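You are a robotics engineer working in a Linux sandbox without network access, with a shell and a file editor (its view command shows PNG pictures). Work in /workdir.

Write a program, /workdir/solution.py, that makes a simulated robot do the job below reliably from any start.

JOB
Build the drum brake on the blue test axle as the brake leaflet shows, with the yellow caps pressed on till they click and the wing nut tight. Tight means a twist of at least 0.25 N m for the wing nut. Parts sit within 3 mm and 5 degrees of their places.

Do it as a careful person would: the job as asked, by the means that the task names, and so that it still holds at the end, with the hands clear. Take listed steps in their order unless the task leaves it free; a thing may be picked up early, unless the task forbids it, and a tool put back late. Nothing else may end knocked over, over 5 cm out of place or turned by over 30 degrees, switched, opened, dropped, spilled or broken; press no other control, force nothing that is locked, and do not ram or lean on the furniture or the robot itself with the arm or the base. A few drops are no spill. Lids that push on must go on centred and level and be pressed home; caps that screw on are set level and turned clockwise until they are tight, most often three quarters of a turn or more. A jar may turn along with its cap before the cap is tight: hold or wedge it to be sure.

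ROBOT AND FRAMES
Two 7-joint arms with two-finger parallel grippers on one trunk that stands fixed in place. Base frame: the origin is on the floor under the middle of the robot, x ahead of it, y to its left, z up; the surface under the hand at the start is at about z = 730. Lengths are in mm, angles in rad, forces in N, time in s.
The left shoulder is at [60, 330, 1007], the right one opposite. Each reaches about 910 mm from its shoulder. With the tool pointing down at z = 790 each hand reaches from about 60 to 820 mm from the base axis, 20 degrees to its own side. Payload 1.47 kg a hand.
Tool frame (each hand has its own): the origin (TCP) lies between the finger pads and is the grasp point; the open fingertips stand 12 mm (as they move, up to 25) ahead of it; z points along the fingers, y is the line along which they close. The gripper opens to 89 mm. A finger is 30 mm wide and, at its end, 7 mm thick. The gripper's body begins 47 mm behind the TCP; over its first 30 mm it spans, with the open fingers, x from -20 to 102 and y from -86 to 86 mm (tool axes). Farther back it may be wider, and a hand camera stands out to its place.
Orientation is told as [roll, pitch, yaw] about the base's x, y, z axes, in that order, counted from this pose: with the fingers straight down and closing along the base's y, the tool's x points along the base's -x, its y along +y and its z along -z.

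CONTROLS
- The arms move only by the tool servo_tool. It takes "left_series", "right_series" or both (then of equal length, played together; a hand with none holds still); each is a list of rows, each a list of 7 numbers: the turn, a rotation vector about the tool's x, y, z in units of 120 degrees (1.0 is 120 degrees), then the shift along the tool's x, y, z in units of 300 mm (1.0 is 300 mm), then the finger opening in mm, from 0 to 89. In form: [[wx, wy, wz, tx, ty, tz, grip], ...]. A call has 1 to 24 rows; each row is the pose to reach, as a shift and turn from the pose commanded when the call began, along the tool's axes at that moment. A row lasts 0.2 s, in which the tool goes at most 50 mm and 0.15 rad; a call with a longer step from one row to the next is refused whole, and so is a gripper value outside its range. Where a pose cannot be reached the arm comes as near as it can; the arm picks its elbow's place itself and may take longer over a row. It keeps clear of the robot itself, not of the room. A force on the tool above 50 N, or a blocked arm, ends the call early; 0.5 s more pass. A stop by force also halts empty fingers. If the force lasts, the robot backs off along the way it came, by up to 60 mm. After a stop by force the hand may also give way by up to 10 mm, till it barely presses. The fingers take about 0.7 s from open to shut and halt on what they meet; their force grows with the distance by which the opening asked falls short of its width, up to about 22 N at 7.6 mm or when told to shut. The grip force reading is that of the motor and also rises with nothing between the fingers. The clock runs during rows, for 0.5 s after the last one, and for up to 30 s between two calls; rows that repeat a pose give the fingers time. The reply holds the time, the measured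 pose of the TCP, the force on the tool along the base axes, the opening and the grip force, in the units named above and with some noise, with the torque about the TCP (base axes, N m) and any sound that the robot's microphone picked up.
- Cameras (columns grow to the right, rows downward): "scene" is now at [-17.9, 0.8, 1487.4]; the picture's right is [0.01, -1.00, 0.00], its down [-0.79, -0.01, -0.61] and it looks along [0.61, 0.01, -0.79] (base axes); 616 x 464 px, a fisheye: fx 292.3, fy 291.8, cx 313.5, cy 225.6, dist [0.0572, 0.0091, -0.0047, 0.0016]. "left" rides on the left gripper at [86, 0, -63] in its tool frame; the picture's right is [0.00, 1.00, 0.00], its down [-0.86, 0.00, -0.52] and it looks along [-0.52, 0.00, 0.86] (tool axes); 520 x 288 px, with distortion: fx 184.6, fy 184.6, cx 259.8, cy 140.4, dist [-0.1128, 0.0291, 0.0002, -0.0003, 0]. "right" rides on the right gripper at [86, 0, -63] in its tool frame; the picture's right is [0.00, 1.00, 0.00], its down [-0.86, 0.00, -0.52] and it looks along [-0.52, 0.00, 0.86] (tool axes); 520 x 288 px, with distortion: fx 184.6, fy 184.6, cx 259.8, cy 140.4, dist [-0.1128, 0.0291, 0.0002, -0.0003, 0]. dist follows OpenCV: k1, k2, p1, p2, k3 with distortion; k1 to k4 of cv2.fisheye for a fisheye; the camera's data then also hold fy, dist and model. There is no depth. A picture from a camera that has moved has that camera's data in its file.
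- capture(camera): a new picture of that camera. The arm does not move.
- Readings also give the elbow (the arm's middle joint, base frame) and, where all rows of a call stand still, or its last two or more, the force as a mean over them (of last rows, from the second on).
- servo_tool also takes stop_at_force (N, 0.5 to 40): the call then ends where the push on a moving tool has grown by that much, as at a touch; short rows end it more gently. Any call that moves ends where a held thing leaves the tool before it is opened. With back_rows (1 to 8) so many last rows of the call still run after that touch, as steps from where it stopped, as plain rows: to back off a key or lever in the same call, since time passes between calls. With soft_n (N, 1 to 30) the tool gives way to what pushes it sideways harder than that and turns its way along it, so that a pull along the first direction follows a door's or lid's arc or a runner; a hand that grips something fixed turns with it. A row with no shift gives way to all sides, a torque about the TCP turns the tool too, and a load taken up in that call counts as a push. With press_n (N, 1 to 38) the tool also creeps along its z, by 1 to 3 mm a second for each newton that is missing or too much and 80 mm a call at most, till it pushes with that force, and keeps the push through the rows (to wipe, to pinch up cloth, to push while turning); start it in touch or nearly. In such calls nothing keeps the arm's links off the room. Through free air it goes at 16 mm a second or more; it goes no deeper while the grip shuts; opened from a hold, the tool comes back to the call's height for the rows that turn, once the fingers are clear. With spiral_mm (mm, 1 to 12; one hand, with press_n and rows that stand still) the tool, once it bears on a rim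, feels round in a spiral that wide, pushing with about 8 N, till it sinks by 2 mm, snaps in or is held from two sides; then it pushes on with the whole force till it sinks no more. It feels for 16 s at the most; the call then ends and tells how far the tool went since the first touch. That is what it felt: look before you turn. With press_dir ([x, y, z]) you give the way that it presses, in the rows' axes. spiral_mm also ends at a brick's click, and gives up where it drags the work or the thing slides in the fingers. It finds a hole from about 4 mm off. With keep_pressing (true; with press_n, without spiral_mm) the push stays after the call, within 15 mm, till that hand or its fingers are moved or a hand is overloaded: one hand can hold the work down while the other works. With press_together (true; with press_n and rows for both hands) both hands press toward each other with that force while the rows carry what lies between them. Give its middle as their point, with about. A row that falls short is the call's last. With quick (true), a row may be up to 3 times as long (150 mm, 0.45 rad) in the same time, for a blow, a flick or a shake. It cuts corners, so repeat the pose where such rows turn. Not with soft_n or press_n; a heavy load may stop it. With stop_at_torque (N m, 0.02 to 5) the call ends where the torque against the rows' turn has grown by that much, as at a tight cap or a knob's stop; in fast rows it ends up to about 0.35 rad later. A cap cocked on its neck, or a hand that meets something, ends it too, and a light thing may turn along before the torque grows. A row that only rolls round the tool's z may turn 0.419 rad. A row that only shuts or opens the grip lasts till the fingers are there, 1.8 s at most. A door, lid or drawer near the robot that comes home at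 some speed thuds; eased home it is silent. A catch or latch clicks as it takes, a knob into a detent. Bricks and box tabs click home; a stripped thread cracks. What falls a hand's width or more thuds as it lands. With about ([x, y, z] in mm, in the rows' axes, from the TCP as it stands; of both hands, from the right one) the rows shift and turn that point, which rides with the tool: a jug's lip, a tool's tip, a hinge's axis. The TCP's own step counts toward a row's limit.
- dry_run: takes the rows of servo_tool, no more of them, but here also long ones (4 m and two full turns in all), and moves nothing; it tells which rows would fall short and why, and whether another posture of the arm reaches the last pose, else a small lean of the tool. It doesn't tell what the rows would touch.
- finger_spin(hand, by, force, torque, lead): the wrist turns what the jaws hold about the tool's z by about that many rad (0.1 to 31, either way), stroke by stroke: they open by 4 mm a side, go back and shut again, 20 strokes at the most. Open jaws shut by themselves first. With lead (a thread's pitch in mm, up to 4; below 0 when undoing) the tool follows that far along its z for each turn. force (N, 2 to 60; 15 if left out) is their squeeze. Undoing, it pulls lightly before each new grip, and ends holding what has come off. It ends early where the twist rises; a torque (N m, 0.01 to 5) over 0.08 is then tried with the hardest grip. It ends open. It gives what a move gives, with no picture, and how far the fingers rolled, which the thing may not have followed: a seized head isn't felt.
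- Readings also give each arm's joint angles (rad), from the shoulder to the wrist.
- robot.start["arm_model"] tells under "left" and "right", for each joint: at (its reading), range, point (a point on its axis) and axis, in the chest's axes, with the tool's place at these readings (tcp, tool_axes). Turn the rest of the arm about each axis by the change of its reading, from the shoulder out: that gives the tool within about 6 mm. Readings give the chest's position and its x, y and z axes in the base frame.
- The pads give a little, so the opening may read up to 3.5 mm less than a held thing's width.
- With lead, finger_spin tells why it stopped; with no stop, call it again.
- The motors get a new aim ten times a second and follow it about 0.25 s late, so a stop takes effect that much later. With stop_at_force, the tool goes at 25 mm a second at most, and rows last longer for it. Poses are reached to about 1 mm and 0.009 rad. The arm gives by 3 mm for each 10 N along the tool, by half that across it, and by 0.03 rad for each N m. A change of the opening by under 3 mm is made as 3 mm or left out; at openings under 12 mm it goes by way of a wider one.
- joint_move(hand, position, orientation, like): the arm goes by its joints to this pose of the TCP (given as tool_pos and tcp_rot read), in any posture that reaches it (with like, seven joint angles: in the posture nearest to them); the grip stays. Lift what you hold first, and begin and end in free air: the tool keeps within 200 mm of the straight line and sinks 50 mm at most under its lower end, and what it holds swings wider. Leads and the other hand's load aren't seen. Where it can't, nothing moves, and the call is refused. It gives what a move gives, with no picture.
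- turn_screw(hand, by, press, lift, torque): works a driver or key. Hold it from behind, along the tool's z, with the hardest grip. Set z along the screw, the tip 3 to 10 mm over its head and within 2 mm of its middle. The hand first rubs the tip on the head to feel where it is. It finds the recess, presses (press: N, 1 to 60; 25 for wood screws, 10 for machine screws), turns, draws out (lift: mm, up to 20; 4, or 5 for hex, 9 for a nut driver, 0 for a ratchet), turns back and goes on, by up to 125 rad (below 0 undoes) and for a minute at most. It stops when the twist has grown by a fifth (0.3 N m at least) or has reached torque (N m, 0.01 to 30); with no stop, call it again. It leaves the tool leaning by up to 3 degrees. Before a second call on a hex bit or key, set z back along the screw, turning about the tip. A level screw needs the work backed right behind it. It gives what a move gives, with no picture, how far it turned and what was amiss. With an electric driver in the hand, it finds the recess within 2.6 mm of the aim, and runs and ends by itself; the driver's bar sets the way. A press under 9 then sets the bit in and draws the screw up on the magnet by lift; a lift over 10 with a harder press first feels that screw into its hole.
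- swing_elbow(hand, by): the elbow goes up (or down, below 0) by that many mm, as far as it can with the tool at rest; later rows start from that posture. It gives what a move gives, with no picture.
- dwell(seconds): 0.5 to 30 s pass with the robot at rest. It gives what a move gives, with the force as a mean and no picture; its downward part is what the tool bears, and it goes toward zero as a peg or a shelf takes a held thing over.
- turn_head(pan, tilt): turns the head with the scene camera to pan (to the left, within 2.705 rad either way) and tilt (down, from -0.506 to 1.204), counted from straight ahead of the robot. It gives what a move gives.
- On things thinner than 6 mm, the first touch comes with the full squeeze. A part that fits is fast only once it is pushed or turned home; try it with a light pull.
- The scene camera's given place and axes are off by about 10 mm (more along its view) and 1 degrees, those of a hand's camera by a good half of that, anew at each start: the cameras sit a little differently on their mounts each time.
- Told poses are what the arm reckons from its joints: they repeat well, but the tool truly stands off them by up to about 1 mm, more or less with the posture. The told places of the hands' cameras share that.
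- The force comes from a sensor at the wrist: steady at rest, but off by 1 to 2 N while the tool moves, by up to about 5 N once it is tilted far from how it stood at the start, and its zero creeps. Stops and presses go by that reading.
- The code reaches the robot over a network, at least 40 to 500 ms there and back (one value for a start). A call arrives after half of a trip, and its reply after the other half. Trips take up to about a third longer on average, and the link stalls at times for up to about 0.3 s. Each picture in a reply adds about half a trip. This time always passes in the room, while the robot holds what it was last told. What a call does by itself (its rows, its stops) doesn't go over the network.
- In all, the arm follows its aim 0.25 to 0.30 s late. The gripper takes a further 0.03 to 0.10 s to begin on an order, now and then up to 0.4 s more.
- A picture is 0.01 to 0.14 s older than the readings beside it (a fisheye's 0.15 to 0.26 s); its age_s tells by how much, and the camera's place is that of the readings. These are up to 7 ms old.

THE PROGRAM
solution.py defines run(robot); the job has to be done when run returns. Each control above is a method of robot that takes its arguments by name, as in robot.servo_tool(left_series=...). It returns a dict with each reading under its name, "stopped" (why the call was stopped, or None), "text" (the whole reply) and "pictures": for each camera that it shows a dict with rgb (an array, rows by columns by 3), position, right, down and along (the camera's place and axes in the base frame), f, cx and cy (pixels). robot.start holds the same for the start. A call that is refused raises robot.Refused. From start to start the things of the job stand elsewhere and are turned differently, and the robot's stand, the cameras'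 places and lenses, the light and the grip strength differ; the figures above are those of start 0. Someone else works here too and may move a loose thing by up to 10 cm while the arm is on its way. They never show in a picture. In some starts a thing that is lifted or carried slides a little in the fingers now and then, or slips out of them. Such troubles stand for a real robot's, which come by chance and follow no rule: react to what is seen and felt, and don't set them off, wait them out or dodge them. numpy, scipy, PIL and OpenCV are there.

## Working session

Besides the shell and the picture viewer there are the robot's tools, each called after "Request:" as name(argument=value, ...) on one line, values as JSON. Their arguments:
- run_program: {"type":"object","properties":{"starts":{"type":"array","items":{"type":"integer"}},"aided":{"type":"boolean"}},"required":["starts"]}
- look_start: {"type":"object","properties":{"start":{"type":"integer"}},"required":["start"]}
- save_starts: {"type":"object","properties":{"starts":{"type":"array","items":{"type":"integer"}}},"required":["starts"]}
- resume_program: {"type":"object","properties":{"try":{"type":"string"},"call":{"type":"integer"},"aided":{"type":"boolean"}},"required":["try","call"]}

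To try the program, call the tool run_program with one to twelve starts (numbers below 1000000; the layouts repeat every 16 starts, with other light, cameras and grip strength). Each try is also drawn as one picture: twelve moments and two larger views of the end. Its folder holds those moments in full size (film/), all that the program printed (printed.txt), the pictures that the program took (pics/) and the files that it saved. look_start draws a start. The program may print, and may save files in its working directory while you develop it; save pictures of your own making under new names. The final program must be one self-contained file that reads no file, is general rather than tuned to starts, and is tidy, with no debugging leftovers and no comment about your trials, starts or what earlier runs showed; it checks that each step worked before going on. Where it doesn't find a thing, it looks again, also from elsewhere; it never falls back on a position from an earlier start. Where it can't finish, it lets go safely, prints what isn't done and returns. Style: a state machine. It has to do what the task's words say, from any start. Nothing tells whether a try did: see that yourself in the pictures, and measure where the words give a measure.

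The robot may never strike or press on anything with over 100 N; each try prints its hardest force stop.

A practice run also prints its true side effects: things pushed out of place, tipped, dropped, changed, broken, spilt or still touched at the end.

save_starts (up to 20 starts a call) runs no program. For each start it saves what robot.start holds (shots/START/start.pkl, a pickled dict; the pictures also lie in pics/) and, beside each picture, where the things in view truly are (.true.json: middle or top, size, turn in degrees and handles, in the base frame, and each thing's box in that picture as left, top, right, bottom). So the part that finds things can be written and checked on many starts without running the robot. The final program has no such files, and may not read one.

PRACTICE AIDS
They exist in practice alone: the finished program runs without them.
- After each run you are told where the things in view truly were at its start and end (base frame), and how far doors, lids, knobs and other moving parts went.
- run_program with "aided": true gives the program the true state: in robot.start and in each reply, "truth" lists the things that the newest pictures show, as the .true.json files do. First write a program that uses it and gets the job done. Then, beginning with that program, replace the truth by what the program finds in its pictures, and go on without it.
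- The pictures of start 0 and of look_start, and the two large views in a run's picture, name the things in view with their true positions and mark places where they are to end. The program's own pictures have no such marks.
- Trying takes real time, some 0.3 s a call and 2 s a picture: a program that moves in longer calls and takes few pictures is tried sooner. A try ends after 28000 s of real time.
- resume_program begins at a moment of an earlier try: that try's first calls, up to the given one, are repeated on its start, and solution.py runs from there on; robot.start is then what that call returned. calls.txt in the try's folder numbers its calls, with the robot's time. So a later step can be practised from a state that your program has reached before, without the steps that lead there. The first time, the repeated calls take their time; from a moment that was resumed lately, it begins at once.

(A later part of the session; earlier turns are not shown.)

```bash
cd /workdir/dev; cat p70_job.py | sed -n 1,420p
```

```text
# ---------------------------------------------------------------------------
# The job, as a state machine: each state is a method that returns the next.
# ---------------------------------------------------------------------------

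class Part:
    def __init__(self, name):
        self.kind, self.shape = KINDS[name], SHAPES[name]
        self.name, self.T, self.fast = name, None, False

    @property
    def middle(self):
        return apply(self.T, self.shape.middle)


def swung(T, side, angle):
    """A shoe's pose after it has swung outward round its anchor pin."""
    return T @ pose(anchor(side)) @ pose(R=rz(side * angle)) @ pose(-anchor(side))


SHOES = {'leading shoe': 1, 'trailing shoe': -1}
PROBES = [np.zeros(3)] + [rz(2 * PI * k / n + r) @ [r, 0, 0] for r, n in ((0.7, 5), (1.4, 9), (2.1, 12)) for k in range(n)]


class Job:
    def __init__(self, robot):
        self.robot = robot
        self.hands = [Hand(robot, 'left'), Hand(robot, 'right')]
        self.hand = None
        self.parts = [Part(step.name) for step in STEPS]
        self.done, self.undone = [], 0
        self.axle = self.board = self.ground = None
        self.part = self.plan = self.seat = self.origin = self.eyes = None
        self.tries, self.failed = Counter(), []
        self.hints, self.stuck, self.crowding = [], set(), set()
        self.clearing = self.shaken = False

    def run(self):
        state = self.find_base
        while state:
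            try:
                state = state()
            except Dropped:
                state = self.lose
            except (Snag, self.robot.Refused) as snag:
                print(f'{state.__name__}: {snag}')
                state = self.recover if state not in (self.give_up, self.finish) else None

    def again(self, what, most):
        """Counts a try at something in this step; tells whether it is still allowed."""
        self.tries[what] += 1
        return self.tries[what] <= most

    # What is known of the room.

    @property
    def step(self):
        return STEPS[len(self.done)]

    def fitted(self, name):
        return next((part for part in self.done if part.name == name), None)

    def loose(self):
        return [part for part in self.parts if part not in self.done and part.T is not None]

    def missing(self):
        return [part for part in self.parts if part.T is None]

    def from_axle(self, point):
        return float(np.linalg.norm(point[:2] - self.axle[:2, 3]))

    def things(self, *without):
        known = [(SHAPES['base'], self.axle), (SHAPES['board'], self.board)]
        known += [(part.shape, part.T) for part in self.parts if part not in without]
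        return [(shape, T) for shape, T in known if T is not None]

    def obstacles(self, *without):
        points = [apply(T, shape.points) for shape, T in self.things(*without)]
        return np.vstack(points + [self.ground.clutter if self.ground else np.zeros((0, 3))])

    def measure_axle(self, views):
        T = fit(SHAPES['base'], self.axle, views, [1.5, 1.5, 0.5, 1e-4, 1e-4, 0.004], self.things()[1:])
        for part in self.done:
            part.T = T @ inv(self.axle) @ part.T
        self.axle = T

    def seat_of(self, step):
        if step.carrier == 'axle':
            return self.axle @ pose(step.seat)
        if step.carrier == 'plate':
            return self.fitted('plate').T @ pose(np.subtract(step.seat, STEPS[0].seat))
        ends = [apply(self.fitted(name).T, (34 * side, step.seat[1], 15)) for name, side in SHOES.items()]
        return pose(np.mean(ends, 0), rz(heading(ends[0] - ends[1])))

    def is_seated(self, part, step, skew_limit=rad(6)):
        """Whether a part lies where a step wants it, as nearly as pictures can tell."""
        if part.name != step.name or part.name in ('cap', 'nut') and not part.fast:
            return False
        seat = self.seat_of(step)
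        if part.name == 'nut':
            seat = pose(seat[:3, 3], rz(heading(part.T[:, 0])))
        height = np.clip((apply(seat, part.shape.middle) - part.middle)[2], -1.5, 1.5)
        skew = min(np.linalg.norm(turn_vector((seat[:3, :3] @ twin).T @ part.T[:3, :3])) for twin in part.kind.twins)
        limit = 5.2 if part.name in SHOES else 4.5 if part.fast else 3.2
        return part.kind.apart(shifted(part.T, height * UP), seat) < limit and (part.name != 'cam' or skew < skew_limit)

    def under_plate(self, points):
        """Which points lie within the outline of the fitted plate, with a little to spare."""
        xy = apply(inv(self.axle), points)[:, :2]
        return (np.linalg.norm(xy, axis=1) < 72) | (np.linalg.norm(xy - TORQUE_PIN[:2], axis=1) < 16)

    def in_the_way(self, part):
        """Whether a loose part lies on the plate, or where that is to go, without being due there."""
        plate, points = self.parts[0], apply(part.T, part.shape.points)
        if self.done:
            points = points[points[:, 2] > TABLE + 34]
        elif part is not plate and plate.T is not None and np.linalg.norm((part.middle - plate.T[:3, 3])[:2]) < 62:
            return True
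        return self.under_plate(points).any() and (self.clearing or part.name != self.step.name) or part in self.crowding

    def free_spots(self, part, near):
        """A few places on the table with room for a part and the fingers, each with a cost."""
        ground, taken = self.ground, np.zeros(self.ground.clear.shape, bool)
        cells = np.rint((self.obstacles(part)[:, :2] - ground.low) / ground.CELL).astype(int)
        taken[tuple(np.clip(cells, 0, np.array(taken.shape) - 1).T)] = True
        room = np.minimum(ndimage.distance_transform_edt(~taken) * ground.CELL, ground.clear - 25) - part.shape.radius
        to_axle = np.linalg.norm(ground.xy - self.axle[:2, 3], axis=2)
        reach = np.min([np.linalg.norm(ground.xy - hand.shoulder[:2], axis=2) for hand in self.hands], 0)
        away = np.linalg.norm(ground.xy - near[:2], axis=2)
        costs = (0.003 * (to_axle + away) + 0.3 * self.tries['decide'] * (away < 50) + 0.05 * np.maximum(0, 38 - room)
                 + 0.02 * np.maximum(0, reach - 620) + 0.02 * np.maximum(0, 290 - ground.xy[..., 0]))
        costs[(room < 8) | (to_axle < 100 + part.shape.radius) | (ground.xy[..., 0] > self.axle[0, 3] + 220)] = np.inf
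        spots = []
        while len(spots) < 5 and np.isfinite(costs.min()):
            xy = ground.xy.reshape(-1, 2)[costs.argmin()]
            spots.append((costs.min(), np.r_[xy, TABLE]))
            costs[np.linalg.norm(ground.xy - xy, axis=2) < 90] = np.inf
        return spots

    # Looking.

    def park(self, hand):
        if not hand.is_at(hand.home):
            hand.reach(hand.home, self.obstacles(), winding=1.1)

    def use(self, hand):
        for other in self.hands:
            if other is not hand:
                self.park(other)
        self.hand = hand
        return hand

    def hand_near(self, point):
        return self.use(min(self.hands, key=lambda hand: max(480, np.linalg.norm(point[:2] - hand.shoulder[:2]))
                            - 40 * (hand is self.hand)))

    def look_round(self, target, distance, count=3, slant=0.42):
        """Pictures of a point from several sides."""
        hand, obstacles, pictures = self.hand_near(target), self.obstacles(), []
        hand.opening = WIDE
        first = yaw_of(hand.aim[:3, :3]) + 0.5 * self.tries['look']
        sides = sorted((first + 2 * PI * k / count for k in range(count)),
                       key=lambda side: (side - heading(target - hand.shoulder)) % (2 * PI))
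        for side in sides if hand.present_turn() < PI else sides[::-1]:
            stances = [(abs(off) + 1.5 * abs(lean - slant) + 0.5 * abs(STEEP + way * lean), side + off + PI * (way > 0), STEEP + way * lean)
                       for off in np.radians(np.arange(-90, 91, 15)) for lean in np.arange(0.1, 0.95, 0.16) for way in (-1, 1)]
            pictures.append(hand.view(target, distance, obstacles, stances) or hand.view(target, distance + 50, obstacles, stances))
        return list(filter(None, pictures))

    def look_down(self, hand, targets):
        stances = [(abs(lean) * 5 + 0.7 * abs(math.sin(yaw)), yaw, STEEP + lean)
                   for yaw in np.radians(np.arange(0, 360, 15)) for lean in (-0.42, -0.21, 0, 0.21, 0.42, 0.63)]
        self.use(hand).opening = WIDE
        return list(filter(None, (hand.view(target, 250, self.obstacles(), stances) for target in targets)))

    def look_over_table(self, hand):
        shift = (0, 45, -45)[self.tries['survey'] % 3]
        grid = [(x, y) for x, row in ((-160, (70, 210, 340)), (0, (340, 210, 70)), (170, (70, 210, 340))) for y in row]
        grid.append((270, 330))
        return self.look_down(hand, [np.r_[self.axle[:2, 3] + [x - abs(shift) / 2, hand.sign * (y + shift) - 15], TABLE + 10]
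                                     for x, y in grid])

    def recognise(self, pictures, low, high):
        """Checks the parts in a stretch of the table and finds missing ones; gives the places that want a closer look."""
        for part in self.loose():
            views = best_views(pictures, part.middle, 4)
            if len(views) > 1 and (low < part.middle[:2]).all() and (part.middle[:2] < high).all():
                others = self.things(part)
                T = fit(part.shape, part.T, views, [2, 2, 1, 0.01, 0.01, 0.05], others)
                if edge_match(part.shape, T, views, others)[0] < 0.4:
                    part.T = None
        doubts = []
        for smallest in (60, 50, 0, 0):
            missing = [part for part in self.missing() if part.shape.radius > smallest]
            if not missing:
                continue
            finder, finds, before = Finder(pictures, self.things(), self.ground), [], len(missing)
            for cloud, family in finder.clouds(low, high):
                finds += finder.explain(cloud, [kind for kind in KINDS.values() if kind.tone in family
                                                and any(part.kind is kind for part in missing)])[:1]
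            for find in sorted(finds, key=lambda find: -find.merit):
                part = next((part for part in missing if part.kind is find.kind), None)
                if part and find.convincing:
                    part.T = find.T
                    missing.remove(part)
            doubts = [apply(find.T, find.kind.shape.middle) for find in sorted(finds, key=lambda find: -find.match)
                      if find.match > 0.25 and not any(part.T is find.T for part in self.parts)]
            if len(missing) == before and not smallest:
                break
        return doubts[:5]

    def search_axle(self):
        """Looks for missing parts among those on the axle, where their colour may not give them away."""
        middle = self.axle[:3, 3] + 50 * UP
        views = self.look_round(middle, 170, 4, 0.9 if self.tries['survey'] == 3 else 0.3)
        self.measure_axle(views)
        for part in self.missing():
            find = Finder(views, self.things(), self.ground).search(part.kind, middle - [80, 80, 50], middle + 80, part.kind.rests)
            print('check axle search', part.name, find and (find.score, find.match, find.T[:3, 3]))
            if find and find.convincing:
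                part.T = find.T

    def mistaken(self, part, find, finder):
        """Whether what was taken for a part is rather another of like size and colour; if so, that one is noted there."""
        if part.kind.tone not in GREYS or self.is_seated(part, self.step):
            return False
        rivals = [(finder.near(other.kind, pose(part.middle - other.shape.middle)), other) for other in self.parts
                  if other not in (part, *self.done) and other.kind.tone in GREYS and 0.6 < other.shape.radius / part.shape.radius < 1.6]
        print('check rivals', [(other.name, round(rival.score), round(rival.match, 2)) for rival, other in rivals])
        rival, other = max(rivals, key=lambda entry: entry[0].merit, default=(find, part))
        if rival.merit <= 1.15 * find.merit or not rival.convincing:
            return False
        if other.T is not None:
            self.hints.insert(0, other.middle)
        other.T = rival.T
        return True

    # The states.

    def find_base(self):
        if not self.again('base', 4):
            return self.give_up
        for hand in self.hands:
            self.park(hand)
        self.robot.turn_head(pan=(-0.35, 0, 0.35)[self.tries['base'] % 3], tilt=0.9)
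        patches = blue_patches(Picture(self.robot.capture(camera='scene')['pictures']['scene']))
        if not patches:
            return self.find_base
        self.axle = patches[0][0]
        return self.survey

    def survey(self):
        """Calibrates both cameras on the base, then maps the table and finds the parts."""
        pictures = []
        for hand in self.hands:
            self.use(hand)
            target, views = self.axle[:3, 3] + 35 * UP, []
            for wrist, pitch, distance in ((40, -15, 200), (90, 5, 170), (135, 30, 190), (180, 10, 165),
                                           (250, -10, 190), (310, 15, 170))[::hand.sign]:
                stances = [(abs(tip) / 10 + abs(off) / 15, heading(target - hand.shoulder) + rad(wrist + off), rad(pitch + tip))
                           for tip in range(-40, 41, 10) for off in range(-30, 31, 15)]
                views += filter(None, [hand.view(target, distance, self.obstacles(), stances)])
            axle = calibrate(hand, views, self.axle[:3, 3]) if views else None
            if axle is None:
                return self.find_base
            self.axle = axle
            views += self.look_over_table(hand)
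            self.axle = fit(SHAPES['base'], axle, best_views(views, axle[:3, 3], 12), LEVEL * [3, 3, 1, 1, 1, 0.03],
                            reaches=(3, 2, 2, 1.5, 1.2, 1.2), calibrate=hand)
            pictures += views
        self.ground = Ground(pictures, self.axle)
        self.board = find_board(self.ground, pictures, self.things())
        self.hints = self.recognise(pictures, self.axle[:2, 3] - [310, 500], self.axle[:2, 3] + [370, 450])
        self.tries.clear()
        return self.choose

    def choose(self):
        """Picks what to do next: clear the way, look for what is missing, or fit the part that is due."""
        if len(self.done) == len(STEPS):
            return self.finish
        if not self.again('choose', 40):
            return self.give_up
        strays = [part for part in self.loose() if self.in_the_way(part)]
        self.clearing &= bool(strays)
        if self.missing() and not self.clearing and (self.hints or not self.done and not self.tries['survey']):
            return self.search
        if self.shaken and not self.clearing:
            return self.audit
        if strays:
            self.part = max(set(strays) - self.stuck, key=lambda part: part.middle[2], default=None)
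            return self.inspect if self.part else self.take_back
        if self.step.name == 'spring' and not self.fitted('spring') and not self.tries['shoes']:
            return self.close_shoes
        self.part = min((part for part in self.loose() if part.name == self.step.name),
                        key=lambda part: self.from_axle(part.middle), default=None)
        return self.inspect if self.part else self.search

    def search(self):
        """Looks for missing parts at the likely places, then over the whole table, then under the drum."""
        self.tries['look'] += 1
        if self.hints:
            near = np.r_[self.hints[0][:2], TABLE + 20]
            self.hints = [hint for hint in self.hints if np.linalg.norm(hint[:2] - near[:2]) > 60]
            self.recognise(self.look_round(near, 225, 4, 0.3), near[:2] - 135, near[:2] + 135)
            if self.missing() and self.from_axle(near) < 140:
                self.search_axle()
            return self.choose
        if not self.again('survey', 3):
            return self.give_up
        if self.tries['survey'] == 2 and self.fitted('drum') and self.undo_to('drum'):
            self.clearing, self.hints = True, [self.axle[:3, 3]]
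            return self.choose
        pictures = self.look_round(self.axle[:3, 3] + 40 * UP, 180, 4)
        for hand in sorted(self.hands, key=lambda hand: hand is not self.hand):
            pictures += self.look_over_table(hand)
        self.board = find_board(self.ground, pictures, self.things()[:1])
        self.hints = self.recognise(pictures, self.axle[:2, 3] - [310, 500], self.axle[:2, 3] + [370, 450])
        self.hints.append(self.axle[:3, 3])
        return self.choose

    def undo_to(self, name):
        """Strikes the last part of this name and all later ones off the list; tells whether they can come off."""
        first = max(number for number, part in enumerate(self.done) if part.name == name)
        self.undone += 1
        if self.undone > 12 or any(part.fast for part in self.done[first:]):
            return False
        print('taking back:', ', '.join(part.name for part in self.done[first:]))
        del self.done[first:]
        self.tries.clear()
        return True

    def take_back(self):
        """Makes room round a part that the fingers cannot get at, by taking off the one fitted last."""
        if not self.done or not self.undo_to(self.done[-1].name):
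            return self.give_up
        self.clearing = True
        return self.choose

    def audit(self):
        """After a knock, makes sure that the parts inside the open brake still sit as they should."""
        self.shaken = False
        if len(self.done) < 2 or self.fitted('cap'):
            return self.choose
        views = self.look_round(self.axle[:3, 3] + 50 * UP, 150, 4)
        self.measure_axle(views)
        for step, part in list(zip(STEPS, self.done))[1:]:
            kept = part.T
            if part.name in SHOES:
                self.measure_shoe(part, views, 45)
            else:
                match, length = edge_match(part.shape, kept, views, self.things(part))
                find = Finder(views, self.things(part), self.ground).near(part.kind, kept)
                print('check audit', part.name, match, length, find.match)
                if match > 0.45 or length < 60:
                    continue
                part.T = find.T
            if not self.is_seated(part, step, rad(14)):
                if part.name == 'spring' and self.done[-1] is not part:
                    self.undo_to('spring')
                return self.choose if part not in self.done or self.undo_to(part.name) else self.give_up
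        return self.choose

    def inspect(self):
        """Makes sure from close by how the part lies."""
        part = self.part
        views = self.look_round(part.middle, 125 + part.shape.radius)
        if views and self.from_axle(part.middle) < 70:
            self.measure_axle(views)
        finder = Finder(views, self.things(part), self.ground)
        find = finder.near(part.kind, part.T) if views else None
        if not find or not find.certain and self.mistaken(part, find, finder) or not find.convincing:
            self.hints.insert(0, part.middle)
            part.T = None
            return self.search
        part.T = find.T
        if self.clearing or part.name != self.step.name:
            return self.decide
        if self.is_seated(part, self.step):
            return self.check
        cocked = part.name in SHOES and part.kind.apart(part.T, self.seat_of(self.step)) < 14
        return self.seat_shoe if cocked and self.again('cocked', 1) else self.decide

    def decide(self):
        part, hands = self.part, [(hand, 0.25 * (hand is not self.hand)) for hand in self.hands]
        if not self.again('decide', 30):
            return self.give_up
        if self.tries['decide'] % 4 == 0:
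            for hand in self.hands:
                hand.refused.clear()
        part.T = grounded(part.shape, part.T, self.things(part))
        planner = Planner(part, hands, self.obstacles(part), self.failed)
        self.plan = None
        if part.name == self.step.name and not self.in_the_way(part):
            self.plan = planner.to_seat(self.step, self.seat_of(self.step))
            if self.plan:
                return self.measure_seat
        spots = self.free_spots(part, part.middle)
        self.plan = planner.to_table(spots) or planner.to_table(spots, anyhow=True)
        return self.pick if self.plan else self.make_room

    def make_room(self):
        """For a part that cannot be gripped: looks again, then has what stands near it taken away."""
        part = self.part
        self.tries['look'] += 1
        for hand in self.hands:
            hand.refused.clear()
        if self.again((part, 'no grasp'), 1):
            return self.inspect
        points = apply(part.T, part.shape.points[::5])
        gaps = {other: np.linalg.norm(points[:, None] - apply(other.T, other.shape.points[::5]), axis=2).min()
                for other in set(self.loose()) - self.stuck - {part}}
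        self.crowding.discard(part)
        if gaps and min(gaps.values()) < 45 and self.again('crowding', 4):
            self.crowding.add(min(gaps, key=gaps.get))
        elif self.under_plate(points).any():
            self.stuck.add(part)
            self.crowding.add(part)
        elif not self.again('hopeless', 2):
            return self.give_up
```

```bash
cd /workdir/dev; cat p70_job.py | sed -n 420,840p
```

```text
            return self.give_up
        return self.choose

    def measure_seat(self):
        hand, plan, step = self.use(self.plan.hand), self.plan, self.step
        hand.opening = WIDE
        seat = self.seat_of(step)
        work = shifted(seat @ plan.twin @ plan.grasp.tool, plan.fall * UP)
        target = apply(self.axle, np.array(step.seat) * [0.5, 0.6, 0] + [0, 0, 55])
        views = hand.sight(work, target, 165, self.obstacles(), 0.6)
        self.measure_axle(views)
        if step.carrier != 'axle':
            plate = self.fitted('plate')
            plate.T = fit(plate.shape, plate.T, views, [0.2, 0.2, 0.02, 1e-4, 1e-4, 0.005], self.things(plate), (2, 1.5, 1.2))
        if step.carrier == 'shoes':
            for name in SHOES:
                self.measure_shoe(self.fitted(name), views)
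        self.seat = self.seat_of(step)
        return self.pick

    def measure_shoe(self, shoe, views, most=7):
        """Finds how far a fitted shoe stands swung out, up to so many degrees."""
        side, others = SHOES[shoe.name], self.things(shoe)
        home = self.fitted('plate').T @ pose(5 * UP)
        T = max((swung(home, side, angle) for angle in np.radians(np.arange(-1.5, most, 0.75))),
                key=lambda T: edge_match(shoe.shape, T, views, others)[0])
        shoe.T = fit(shoe.shape, T, views, [0.1, 0.1, 0.02, 1e-4, 1e-4, 0.01], others, (1.5, 1.2, 1.2), T @ pose(anchor(side)))

    def close_shoes(self):
        """Pinches the toes of the shoes against the cam, so that their posts stand as far apart as a spring's eyes."""
        plate = self.fitted('plate')
        tool = self.handiest([plate.T @ pose([0, -54, 14 + fingertip(76)], rz(yaw) @ DOWN) for yaw in (PI / 2, -PI / 2)])
        hand = self.hand
        hand.opening = WIDE
        hand.go(hand.clear_of(tool, self.obstacles(), 15), self.obstacles())
        hand.settle(hand.aim)
        self.tries['shoes'] += 1
        if hand.lower(tool[2, 3], 4.5, 6):
            raise Snag('the fingers met something')
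        hand.set_fingers(75.2)
        print('check pinch', hand.width, hand.push)
        hand.set_fingers(WIDE)
        hand.move(hand.clear_of(hand.aim, self.obstacles(), 15), 20.0)
        return self.choose

    def pick(self):
        hand, part, plan = self.use(self.plan.hand), self.part, self.plan
        hand.opening = WIDE
        views = hand.sight(part.T @ plan.grasp.tool, part.middle, 125 + 0.6 * part.shape.radius, self.obstacles(),
                           None if plan.goal is None else 0.6)
        others, give = self.things(part), 1e-4 if abs(part.T[2, 2]) > 0.9999 else 0.03
        T = fit(part.shape, part.T, views, [2, 2, 0.15, give, give, 0.04], others,
                (4, 3, 2, 1.5, 1.2, 1.2))
        if edge_match(part.shape, T, views, others)[0] < 0.4 or part.kind.apart(T, part.T) > 6:
            return self.choose
        part.T = self.origin = T
        tool, hand.opening = T @ plan.grasp.tool, plan.opening
        hand.go(hand.clear_of(tool, self.obstacles(), 15), self.obstacles())
        hand.settle(hand.aim, within=1.5)
        if hand.lower(tool[2, 3] + 6, 4.5, 6):
            raise Snag('the fingers met something')
        hand.settle(shifted(tool, 6 * UP))
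        skim = rise(tool, finger_boxes(plan.opening), self.obstacles(part)) > -2 and part.name in ('link', 'washer')
        if hand.lower(tool[2, 3] - 1.5 * skim, 1.5, 4) and hand.at[2, 3] > tool[2, 3] + 1.2:
            raise Snag('the fingers met something')
        grasp = inv(hand.at) @ T
        self.eyes = self.spring_eyes(grasp) if part.name == 'spring' and plan.goal is None else None
        hand.grip(plan.grasp.width)
        if not -3.8 < hand.width - plan.grasp.width < 2.5:
            raise Snag(f'the fingers stopped at {hand.width} mm')
        if self.eyes is not None:
            first, second = self.spring_eyes(grasp) - self.eyes
            grasp = grasp @ pose([0, (first + second) / 2, 0], rz((second - first) / 68))
        if part.name in ('cam', 'link', *SHOES):
            grasp = pose(apply(grasp, plan.grasp.centre), plan.grasp.tool[:3, :3].T) @ pose(-plan.grasp.centre)
        hand.load, hand.load_width = part, hand.width
        hand.grasp = shifted(grasp, [0, -apply(grasp, plan.grasp.centre)[1], 0])
        part.T, part.fast = None, False
        self.stuck.clear()
        self.crowding.discard(part)
        if plan.goal is None and np.linalg.norm(T[:2, 3] - self.seat[:2, 3]) < 3:
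            if part.name == 'nut' and T[2, 3] < TABLE + AXLE_TOP - 4:
                return self.fasten
            offset = untwist(inv(self.seat @ plan.twin) @ T)
            if part.name in ('cam', 'drum') and (np.abs(offset) < [3, 3, 2.5, 0.06, 0.06, 0.7]).all():
                return self.turn_in_place
        return self.extract

    def extract(self):
        """Gently lifts a part off the brake, or draws it out from under the plate."""
        hand, part = self.hand, self.hand.load
        points = apply(self.origin, part.shape.points)
        if self.under_plate(points).any():
            out = unit((points.mean(0) - self.axle[:3, 3]) * [1, 1, 0])
            low = points[points[:, 2] < TABLE + 29] if self.done else points[:0]
            way = next(way for way in range(0, 400, 4) if not self.under_plate(low + way * out).any())
            if way:
                hand.move_by(2 * UP)
                hand.move_by(way * out + 2 * UP, 4.0, stop_at_force=12)
            if hand.move(hand.clear_of(hand.aim, self.obstacles(), 3), 4.0, stop_at_force=14):
                raise Snag('the part is caught')
            self.shaken |= points[:, 2].max() > TABLE + 34
        return self.insert if self.plan.goal is None else self.set_down

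    def way_round(self, goal):
        """Corners of a way that keeps a small part from passing over the open brake more than it must."""
        hand, centre = self.hand, self.axle[:2, 3]
        if len(self.done) < 4 or hand.load.shape.radius > 30:
            return []
        radius = 82 + hand.load.shape.radius
        ends = apply(hand.at @ hand.grasp, hand.load.shape.middle)[:2] - centre, goal[:2] - centre
        first, last = map(heading, ends)
        spans = np.linalg.norm(ends, axis=1)
        if spans.max() < radius:
            return []
        if spans[0] < 12:
            first = last = self.way_in(last)
        if spans[1] < 12:
            last = self.way_in(first)
        sweep, tangents = wrap(last - first), np.arccos(radius / np.maximum(spans, radius))
        angles = [first] * int(spans[0] < radius) + [first + np.sign(sweep) * a for a in np.arange(tangents[0], abs(sweep) - tangents[1], 0.4)]
        return [centre + radius * rz(a)[:2, 0] for a in angles + [last] * int(spans[1] < radius)]

    def way_in(self, bearing):
        """The bearing nearest to this one on which to pass between the rim and the axle: along a spoke, once the drum is on."""
        drum = self.fitted('drum')
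        return bearing + wrap(heading(drum.T[:, 1]) - bearing, rad(72)) if drum else bearing

    def carry(self, T):
        """Brings the held part to above a pose; gives the tool's pose for it."""
        hand, obstacles = self.hand, self.obstacles()
        hand.go(hand.clear_of(T @ inv(hand.grasp), obstacles, 12), obstacles, self.way_round(apply(T, hand.load.shape.middle)))
        if self.eyes is None:
            self.review_grasp()
        return T @ inv(hand.grasp)

    def spring_eyes(self, grasp):
        """How far each eye of a spring between the fingers shows to the side of where a grasp has it."""
        hand, shape, others = self.hand, SHAPES['spring'], self.things(self.part)
        views, held = [hand.look()], hand.at @ grasp
        fits = [fit(shape, start, views, [0.5, 2, 0.01, 0.05, 1e-4, 0.05], others, (3, 2, 1.5, 1.2, 1.2), start)
                for side in (0, -2, 2, -4, 4) for spin in (0, -0.06, 0.06) for start in [held @ pose([0, side, 0], rz(spin))]]
        T = max(fits, key=lambda T: edge_match(shape, T, views, others)[0])
        print('check eyes', apply(inv(held) @ T, np.array([(-34, 0, 0), (34, 0, 0)]))[:, 1], edge_match(shape, T, views, others))
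        return apply(inv(held) @ T, np.array([(-34, 0, 0), (34, 0, 0)]))[:, 1]

    def review_grasp(self):
        """Looks whether the held part has slid or turned in the fingers, and takes that into account."""
        hand = self.hand
        kind, views, others = hand.load.kind, [hand.look()], self.things()
        held = hand.at @ hand.grasp
        frame = pose(apply(held, self.plan.grasp.centre), hand.at[:3, :3])
        spin = 0.1 if kind.name in ('plate', 'drum', *SHOES) else 0.01
        down = -hand.at[2, :3] * [1, 0, 1]
        moves = [np.r_[slide * down, 0, pitch, 0] for slide, pitch in ((0, 0), (4, 0), (8, 0), (0, 0.2), (0, -0.2))]
        moves += [np.r_[0, 0, 0, 0, 0, a] for a in (-0.3, -0.15, 0.15, 0.3) if kind.name in ('plate', 'drum')]
        spread = np.r_[0.3 + 2 * np.abs(down), 0.01, 0.1, spin]
        fits = [fit(kind.shape, start @ inv(frame) @ held, views, spread, others, (4, 3, 2, 1.5, 1.2, 1.2), start)
                for move in moves for start in [frame @ twist(move)]]
        matches = np.array([edge_match(kind.shape, T, views, others) for T in fits])
        best = (matches[:, 0] * matches[:, 1] / (matches[:, 1] + 20) + 0.08 * (np.arange(len(fits)) == 0)).argmax()
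        change = untwist(inv(frame) @ fits[best] @ inv(held) @ frame)
        print('check held', kind.name, np.round(edge_match(kind.shape, held, views, others), 2), best, matches[:, 0], change.round(3))
        change[:3] = down * (change[:3] @ down)
        if np.linalg.norm(change[:3]) < 2.2 and abs(change[4]) * kind.shape.radius < 2.2 or matches[best].prod() < 40:
            change[:5] = 0
        hand.grasp = inv(hand.at) @ frame @ twist(change) @ inv(frame) @ held

    def let_go(self, opening):
        hand, part = self.hand, self.hand.load
        part.T, hand.load = hand.at @ hand.grasp, None
        hand.set_fingers(opening)
        hand.move_by(-hand.aim[:3, 2] * (35 + part.shape.radius if lean(hand.aim) > 0.5 else 4), 4.0)
        hand.move(hand.clear_of(hand.aim, self.obstacles(), 15), 20.0)

    def put(self, goal, fall, opening):
        hand = self.hand
        tool = self.carry(goal)
        hand.settle(pose([*tool[:2, 3], hand.aim[2, 3]], tool[:3, :3]), within=1.5)
        if hand.lower(tool[2, 3] + fall + 4, 4.0, 5) or hand.lower(tool[2, 3] + fall - 2.5, 1.0, 3.5):
            hand.move_by(0.6 * UP)
        self.let_go(opening)

    def set_down(self):
        self.put(self.plan.goal, self.plan.fall, self.plan.release)
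        return self.inspect if self.part.name == self.step.name and not self.clearing else self.choose

    def insert(self):
        """Takes the held part to its seat; a shoe goes on swung out a little, clear of the cam."""
        hand, step, plan, part = self.hand, self.step, self.plan, self.part
        seat, side = self.seat @ plan.twin, SHOES.get(part.name)
        entry = swung(seat, side, 0.025) if side else seat
        self.carry(entry)
        if not step.catches:
            return self.drop_on
        self.approach(entry, step.catches[0])
        self.thread(entry @ inv(hand.grasp), step.catches[0])
        if part.name == 'nut':
            return self.fasten
        if part.name == 'cap':
            return self.press
        tool = seat @ inv(hand.grasp)
        for catch in step.catches[1:]:
            if not (self.slide(tool[2, 3] + catch + 2.5, 4.0) and self.slide(tool[2, 3] + catch - 4, 1.0)):
                raise Snag('the part sticks')
        if side:
            hand.move(hand.aim @ inv(entry @ inv(hand.grasp)) @ tool, 1.0, rest=1)
        if not self.slide(tool[2, 3] + plan.fall + 2.5, 4.0) and hand.at[2, 3] > tool[2, 3] + min(12, step.catches[-1] - 4):
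            raise Snag('the part sticks')
        if hand.lower(tool[2, 3] + (plan.fall if plan.fall > 0.5 else -1.5), 1.0, 5):
            hand.move_by(0.7 * UP)
        self.let_go(plan.release)
        part.T = seat
        return self.inspect

    def drop_on(self):
        """Lets the spring go right over its posts, and pushes it down with the fingertips."""
        hand, seat = self.hand, self.seat @ self.plan.twin
        if np.abs(self.spring_eyes(hand.grasp) - self.eyes).max() > 1.5 and self.again('askew', 3):
            raise Snag('the spring has shifted in the fingers')
        tool = seat @ inv(hand.grasp)
        hand.settle(shifted(tool, (self.plan.fall + 4) * UP))
        hand.settle(shifted(tool, (self.plan.fall + 0.3) * UP), within=0.45)
        self.let_go(self.plan.release)
        self.part.T = seat
        inward = unit((self.axle[:3, 3] - seat[:3, 3]) * [1, 1, 0])
        self.tamp(pose(seat[:3, 3] + 7 * inward + 4.7 * UP, hand.aim[:3, :3]), 36.0)
        return self.inspect

    def seat_shoe(self):
        """Pushes a shoe that is cocked on its anchor pin down by the boss."""
        seat = self.seat_of(self.step)
        boss = seat @ pose(anchor(SHOES[self.part.name]) + 21.7 * UP)
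        self.tamp(self.handiest([boss @ pose(R=rz(yaw) @ DOWN) for yaw in (0, PI)]), 13.0)
        self.part.T = seat
        return self.inspect

    def handiest(self, tools):
        """Of some poses of the tool, the one that an arm takes most easily; that arm is put to use."""
        hand, tool = max(((hand, tool) for hand in self.hands for tool in tools),
                         key=lambda choice: min(40, choice[0].slack(choice[1])) + 10 * (choice[0] is self.hand))
        self.use(hand)
        return tool

    def tamp(self, tips, opening):
        """Pushes down with the fingertips as far as a pose."""
        hand, tool = self.hand, shifted(tips, fingertip(opening) * UP)
        hand.opening = opening
        if np.linalg.norm(hand.aim[:2, 3] - tool[:2, 3]) > 15 or not np.allclose(hand.aim[:3, :3], tool[:3, :3], atol=0.05):
            hand.go(hand.clear_of(tool, self.obstacles(), 15), self.obstacles())
        hand.settle(shifted(tool, 14 * UP), within=1.0)
        for force in (4, 10):
            if not hand.lower(tool[2, 3] - 2, 1.3, force) or hand.at[2, 3] < tool[2, 3] + 2:
                break
        print('check tamp', hand.at[2, 3] - tool[2, 3], hand.push)
        hand.move(hand.clear_of(hand.aim, self.obstacles(), 15), 15.0)

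    def approach(self, entry, catch):
        """Lowers the held part to just above its pin; an early touch tells how far it has slid down in the fingers."""
        hand = self.hand
        tool = entry @ inv(hand.grasp)
        top = tool[2, 3] + catch
        hand.settle(pose([*tool[:2, 3], hand.aim[2, 3]], tool[:3, :3]), within=1.0)
        if hand.lower(top + 12, 4.5, 6):
            raise Snag('the part met something')
        if hand.lower(top + 2.5, 1.4, 3.5):
            hand.grasp = inv(hand.at) @ shifted(hand.at @ hand.grasp, UP * (top - hand.at[2, 3]))
            hand.move_by(3 * UP)

    def thread(self, tool, catch):
        """Gets the held part onto its pin, feeling round for it if it lands on top."""
        hand, top = self.hand, tool[2, 3] + catch
        for offset in PROBES if self.part.name in SHOES else PROBES[:3]:
            hand.settle(shifted(tool, offset + (catch + 2.5) * UP))
            if hand.lower(top - 4.5, 0.9, 3.5) and hand.at[2, 3] > top - 2 and self.part.name not in SHOES:
                hand.bear_down(8, 3, spiral_mm=4)
            if hand.at[2, 3] < top - 2:
                return
            hand.move_by(3 * UP)
        raise Snag('the part does not go on')

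    def slide(self, z, step):
        """Lowers the part along its pin, giving way to what pushes it sideways; tells whether it got down."""
        hand = self.hand
        for _ in range(4):
            if not hand.lower(z, step, 7) or hand.at[2, 3] < z + 0.7:
                return True
            hand.move_by(2 * UP + np.clip(0.2 * hand.push * [1, 1, 0], -0.8, 0.8))
        return False

    def turn_in_place(self):
        """Turns a part that is on its pin to face the right way."""
        hand, seat = self.hand, self.seat @ self.plan.twin
        spin = heading((seat[:3, :3] @ self.origin[:3, :3].T)[:, 0])
        pivot = pose(self.origin[:3, 3])
        hand.move(pivot @ pose(UP, rz(spin)) @ inv(pivot) @ hand.aim, 2.0, rest=2)
        self.let_go(self.plan.release)
        self.part.T = seat
        return self.inspect

    def press(self):
        """Presses the cap on till it clicks, or holds against a light pull."""
        hand, part = self.hand, self.part
        hand.heard, centred = '', hand.at
        for force in (16, 22, 28):
            hand.bear_down(force, 12)
            if hand.heard:
                break
        hand.move(pose([*centred[:2, 3], hand.at[2, 3] + 1.5], centred[:3, :3]), rest=1)
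        part.fast = bool(hand.heard) or hand.move_by(5 * UP, 0.7, stop_at_force=3)
        self.let_go(self.plan.release)
        part.T, part.fast = self.seat, part.fast or bool(hand.heard)
        return self.inspect

    def fasten(self):
        """Runs the wing nut down in half turns till it is tight."""
        hand, part = self.hand, self.part
        start, lowest = hand.at, (self.seat @ self.plan.twin @ inv(hand.grasp))[2, 3]
        part.T, hand.load = start @ hand.grasp, None

        def at(angle, turned):
            return shifted(start @ pose(R=rz(angle)), UP * max(lowest - start[2, 3], -PITCH * turned / (2 * PI)))

        def advance(to, step, **options):
            way = np.linspace(0, to - angle, math.ceil((to - angle) / step) + 1)[1:]
            stopped = hand.play([at(angle + a, turned + a) for a in way] + [at(to, turned + to - angle)], **options)
            moved = wrap(heading((inv(at(angle, turned)) @ hand.aim)[:, 0]) - PI / 2) + PI / 2
            return stopped, angle + moved, turned + moved

        angle = turned = 0.0
        while not part.fast and turned < 2 * PI * (THREAD / PITCH + 4):
            if angle > PI - 0.05:
                hand.set_fingers(60)
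                hand.play([at(angle - PI * k / 9, turned) for k in range(1, 10)])
                angle -= PI
                hand.settle(at(angle, turned))
                hand.grip(23)
                if not 18 < hand.width < 30:
                    raise Snag('the nut is not between the fingers')
            stiff, angle, turned = advance(PI, rad(15), stop_at_torque=0.13)
            for _ in range(13 * stiff):
                before = hand.wrench[2]
                _, angle, turned = advance(angle + rad(5), rad(2.6))
                part.fast = min(before + 0.15, hand.wrench[2]) > 0.45
                if part.fast:
                    print(f'wing nut tightened to {hand.wrench[2]:.2f} N m')
                    break
        part.T = hand.at @ pose(R=rz(-rad(27))) @ hand.grasp
        hand.set_fingers(60)
        hand.move(hand.clear_of(hand.aim, self.obstacles(), 20), 20.0)
        return self.inspect

    def check(self):
        """Books a part that was seen to sit in its place, and goes on to the next step."""
        part = self.part
        print(f'check {part.name}', untwist(inv(self.seat_of(self.step)) @ part.T).round(2))
        part.T = self.seat_of(self.step)
        self.done.append(part)
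        print(f'{part.name} fitted')
        self.tries.clear()
        self.failed.clear()
        for hand in self.hands:
            hand.refused.clear()
        return self.choose

    def lose(self):
        hand = self.hand
        print(f'the {hand.load.name} slipped out')
        self.hints.insert(0, hand.at[:3, 3])
        self.shaken |= self.from_axle(hand.at[:3, 3]) < 160
        hand.load = None
        hand.move_by(UP * max(10, TABLE + 150 - hand.aim[2, 3]), 20.0)
        return self.search

    def recover(self):
        """Backs off after a snag, and puts down what the hand holds."""
        hand = self.hand
        if not self.again('snag', 12) or self.ground is None:
            return self.give_up
        self.failed += filter(None, [self.plan])
        self.shaken |= self.from_axle(hand.at[:3, 3]) < 100 and hand.at[2, 3] < TABLE + 130
        if hand.load:
            hand.move(hand.clear_of(hand.aim, self.obstacles(), 9), 8.0)
            self.put(self.resting_place(), 0, self.plan.opening)
        else:
            hand.set_fingers(min(WIDE, max(hand.opening, hand.width + 8)))
            hand.move(hand.clear_of(shifted(hand.aim, 10 * UP), self.obstacles(), 15), 15.0)
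        self.park(hand)
        return self.choose

    def resting_place(self):
        """Where to put the held part down, lying the way it lay before."""
        hand, part = self.hand, self.hand.load
        boxes, obstacles = grown(hand.boxes(), 4), self.obstacles()
        for _, spot in self.free_spots(part, hand.at[:3, 3]):
            for yaw in (0, 0.8, -0.8, 1.6, -1.6, PI):
                R = rz(yaw) @ self.origin[:3, :3]
                goal = pose(spot + part.kind.depth(R) * UP - R @ part.shape.middle, R)
                tool = goal @ inv(hand.grasp)
                if hand.slack(tool) > 10 and rise(tool, boxes, obstacles, TABLE - 99) <= 0:
                    return goal
        return self.origin

    def give_up(self):
        print('not done:', ', '.join(step.name for step in STEPS[len(self.done):]))
        if self.hand and self.hand.load:
            self.hand.lower(TABLE + 20, 4.0, 4)
            self.let_go(self.plan.opening)
        return self.finish

    def finish(self):
        for hand in self.hands:
            self.park(hand)


def run(robot):
    Job(robot).run()
```

```bash
cd /workdir/dev; for k in 322 326 343 333 332 340 342; do echo "== $k"; grep -h "check eyes\|shifted" /workdir/runs/039_start$k/trace.txt | cut -c1-200; done
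```

```text
== 322
   PRINT check eyes [0.01 0.04] (np.float64(0.6903901194347286), np.float64(423.33213140589464))
   PRINT check eyes [ 0.51 -1.12] (np.float64(0.6503625000459692), np.float64(358.42099053869913))
   PRINT check eyes [0.57 0.64] (np.float64(0.8316973445104416), np.float64(361.86812863069395))
   PRINT check eyes [-0.15  0.46] (np.float64(0.6790015379405615), np.float64(426.6850976026162))
   PRINT check eyes [-1.09  1.86] (np.float64(0.5918115249383816), np.float64(358.90125098400574))
   PRINT check eyes [1.63 0.91] (np.float64(0.7880649740832725), np.float64(360.15090312230245))
   PRINT drop_on: the spring has shifted in the fingers
   PRINT check eyes [0.2  0.13] (np.float64(0.6661261545446676), np.float64(453.4075691023106))
   PRINT check eyes [ 0.57 -0.04] (np.float64(0.6484994568963182), np.float64(383.481326261852))
   PRINT check eyes [1.16 0.94] (np.float64(0.6953350145313767), np.float64(385.24621151904137))
== 326
   PRINT check eyes [-0.41 -0.18] (np.float64(0.6506237141285112), np.float64(441.97036071320264))
   PRINT check eyes [-0.08  0.42] (np.float64(0.6115856436695873), np.float64(376.86886574617563))
   PRINT check eyes [-1.16 -2.02] (np.float64(0.7082464210906598), np.float64(363.77058580394487))
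   PRINT drop_on: the spring has shifted in the fingers
   PRINT check eyes [0.37 0.66] (np.float64(0.5942829587551002), np.float64(451.7900274186063))
   PRINT check eyes [1.11 1.75] (np.float64(0.5099050118840336), np.float64(365.84788298765386))
   PRINT check eyes [-1.48  0.57] (np.float64(0.7572694711328828), np.float64(371.7465336547871))
   PRINT drop_on: the spring has shifted in the fingers
   PRINT check eyes [-0.08  0.06] (np.float64(0.5349039146925029), np.float64(455.8168108136922))
   PRINT check eyes [4.43 5.12] (np.float64(0.4862865252119336), np.float64(362.35679459911444))
   PRINT check eyes [-4.87 -4.09] (np.float64(0.7621220205856601), np.float64(368.0055081822874))
   PRINT drop_on: the spring has shifted in the fingers
   PRINT check eyes [-0.36  0.08] (np.float64(0.5775508837041587), np.float64(445.8410804234355))
   PRINT check eyes [ 0.25 -0.61] (np.float64(0.5562448492119851), np.float64(360.93414224004437))
   PRINT check eyes [-1.41 -2.72] (np.float64(0.7403574439711375), np.float64(362.4590044154288))
   PRINT check eyes [-0.19  0.16] (np.float64(0.510160324863414), np.float64(454.4585738644122))
   PRINT check eyes [0.8  0.42] (np.float64(0.5086747707615561), np.float64(363.81214269114867))
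   PRINT check eyes [ 1.14 -0.23] (np.float64(0.6843921888346617), np.float64(363.3405340895456))
== 343
   PRINT check eyes [0.17 0.04] (np.float64(0.6598607036348116), np.float64(426.0746335030537))
   PRINT check eyes [-1.23 -1.66] (np.float64(0.5958253444973884), np.float64(364.04906769951197))
   PRINT check eyes [ 1.41 -2.15] (np.float64(0.6068441048850591), np.float64(351.132896781829))
   PRINT drop_on: the spring has shifted in the fingers
   PRINT check eyes [0.24 0.13] (np.float64(0.5964597836134258), np.float64(460.40442625386976))
   PRINT check eyes [ 0.54 -0.39] (np.float64(0.6207145841719712), np.float64(381.68048397358916))
   PRINT check eyes [2.99 0.08] (np.float64(0.5570788732163431), np.float64(385.44452571418367))
   PRINT drop_on: the spring has shifted in the fingers
   PRINT check eyes [-0.13  0.23] (np.float64(0.5759668602345387), np.float64(457.67641654052363))
   PRINT check eyes [-0.13  0.23] (np.float64(0.5726471039103462), np.float64(369.8202947253812))
   PRINT check eyes [0.81 1.23] (np.float64(0.8218962812050514), np.float64(366.8298240579167))
   PRINT check eyes [0.19 0.1 ] (np.float64(0.6012400891076368), np.float64(454.0625490943577))
   PRINT check eyes [0.08 0.31] (np.float64(0.608493594060666), np.float64(366.90555143597766))
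   PRINT check eyes [1.04 0.81] (np.float64(0.781297957518606), np.float64(374.05821679082896))
== 333
   PRINT check eyes [-0.05 -0.1 ] (np.float64(0.7945123777388041), np.float64(452.2730439713064))
   PRINT check eyes [ 0.56 -0.39] (np.float64(0.7701091183912386), np.float64(374.98638155949607))
   PRINT check eyes [0.22 0.04] (np.float64(0.8862195093965155), np.float64(374.30038016517346))
   PRINT check eyes [-0.43 -0.53] (np.float64(0.6824055160821969), np.float64(443.2775280279203))
   PRINT check eyes [-1.01 -0.03] (np.float64(0.6191995635730507), np.float64(373.4818121406465))
   PRINT check eyes [0.37 0.34] (np.float64(0.6512023327243462), np.float64(440.6738135881428))
   PRINT check eyes [-0.21  0.26] (np.float64(0.6154214208647025), np.float64(375.7670228818888))
   PRINT check eyes [0.95 0.58] (np.float64(0.8397330074299794), np.float64(367.23094880448207))
== 332
   PRINT check eyes [-0.3   0.05] (np.float64(0.5455048683552931), np.float64(465.9518183483345))
   PRINT check eyes [-0.51 -0.18] (np.float64(0.47698752186600407), np.float64(397.13277110376254))
   PRINT check eyes [-0.25 -0.4 ] (np.float64(0.8034222221462015), np.float64(386.2553767813645))
   PRINT check eyes [-0.54  0.22] (np.float64(0.6416333462494266), np.float64(449.27094977874856))
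   PRINT check eyes [-0.74 -0.71] (np.float64(0.587406976297515), np.float64(381.69816151725945))
   PRINT check eyes [-0.98  1.15] (np.float64(0.7475804985483687), np.float64(384.199477376364))
== 340
   PRINT check eyes [ 0.15 -0.11] (np.float64(0.5517137305393385), np.float64(451.9753013887447))
   PRINT check eyes [ 0.56 -1.22] (np.float64(0.5457633422916479), np.float64(374.2774631147529))
   PRINT check eyes [ 1.58 -0.34] (np.float64(0.8272965789486658), np.float64(376.9651886824992))
   PRINT check eyes [0.07 0.28] (np.float64(0.6152747470485054), np.float64(449.285946336139))
   PRINT check eyes [ 0.39 -0.27] (np.float64(0.5652645407212847), np.float64(395.10915193487574))
   PRINT check eyes [0.62 0.45] (np.float64(0.8423746390052245), np.float64(385.81767941142687))
   PRINT check eyes [0.32 0.01] (np.float64(0.5544324366916938), np.float64(452.9486878346016))
   PRINT check eyes [ 1.82 -1.09] (np.float64(0.574506308400881), np.float64(387.33359379167564))
   PRINT check eyes [-0.62  0.44] (np.float64(0.8089207273619193), np.float64(381.3347917329422))
== 342
   PRINT check eyes [-0.44 -0.07] (np.float64(0.7235120972076089), np.float64(474.873777859947))
   PRINT check eyes [-0.62  0.14] (np.float64(0.6843571193592715), np.float64(393.8647184688659))
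   PRINT check eyes [-0.82 -0.92] (np.float64(0.8774132884060092), np.float64(390.1759423654298))
   PRINT check eyes [0.32 0.71] (np.float64(0.5905374829908462), np.float64(479.8128360601055))
   PRINT check eyes [1.35 1.04] (np.float64(0.5340029951345526), np.float64(383.49128071640354))
   PRINT check eyes [ 0.68 -0.15] (np.float64(0.7452125373041154), np.float64(382.18620278674825))
```

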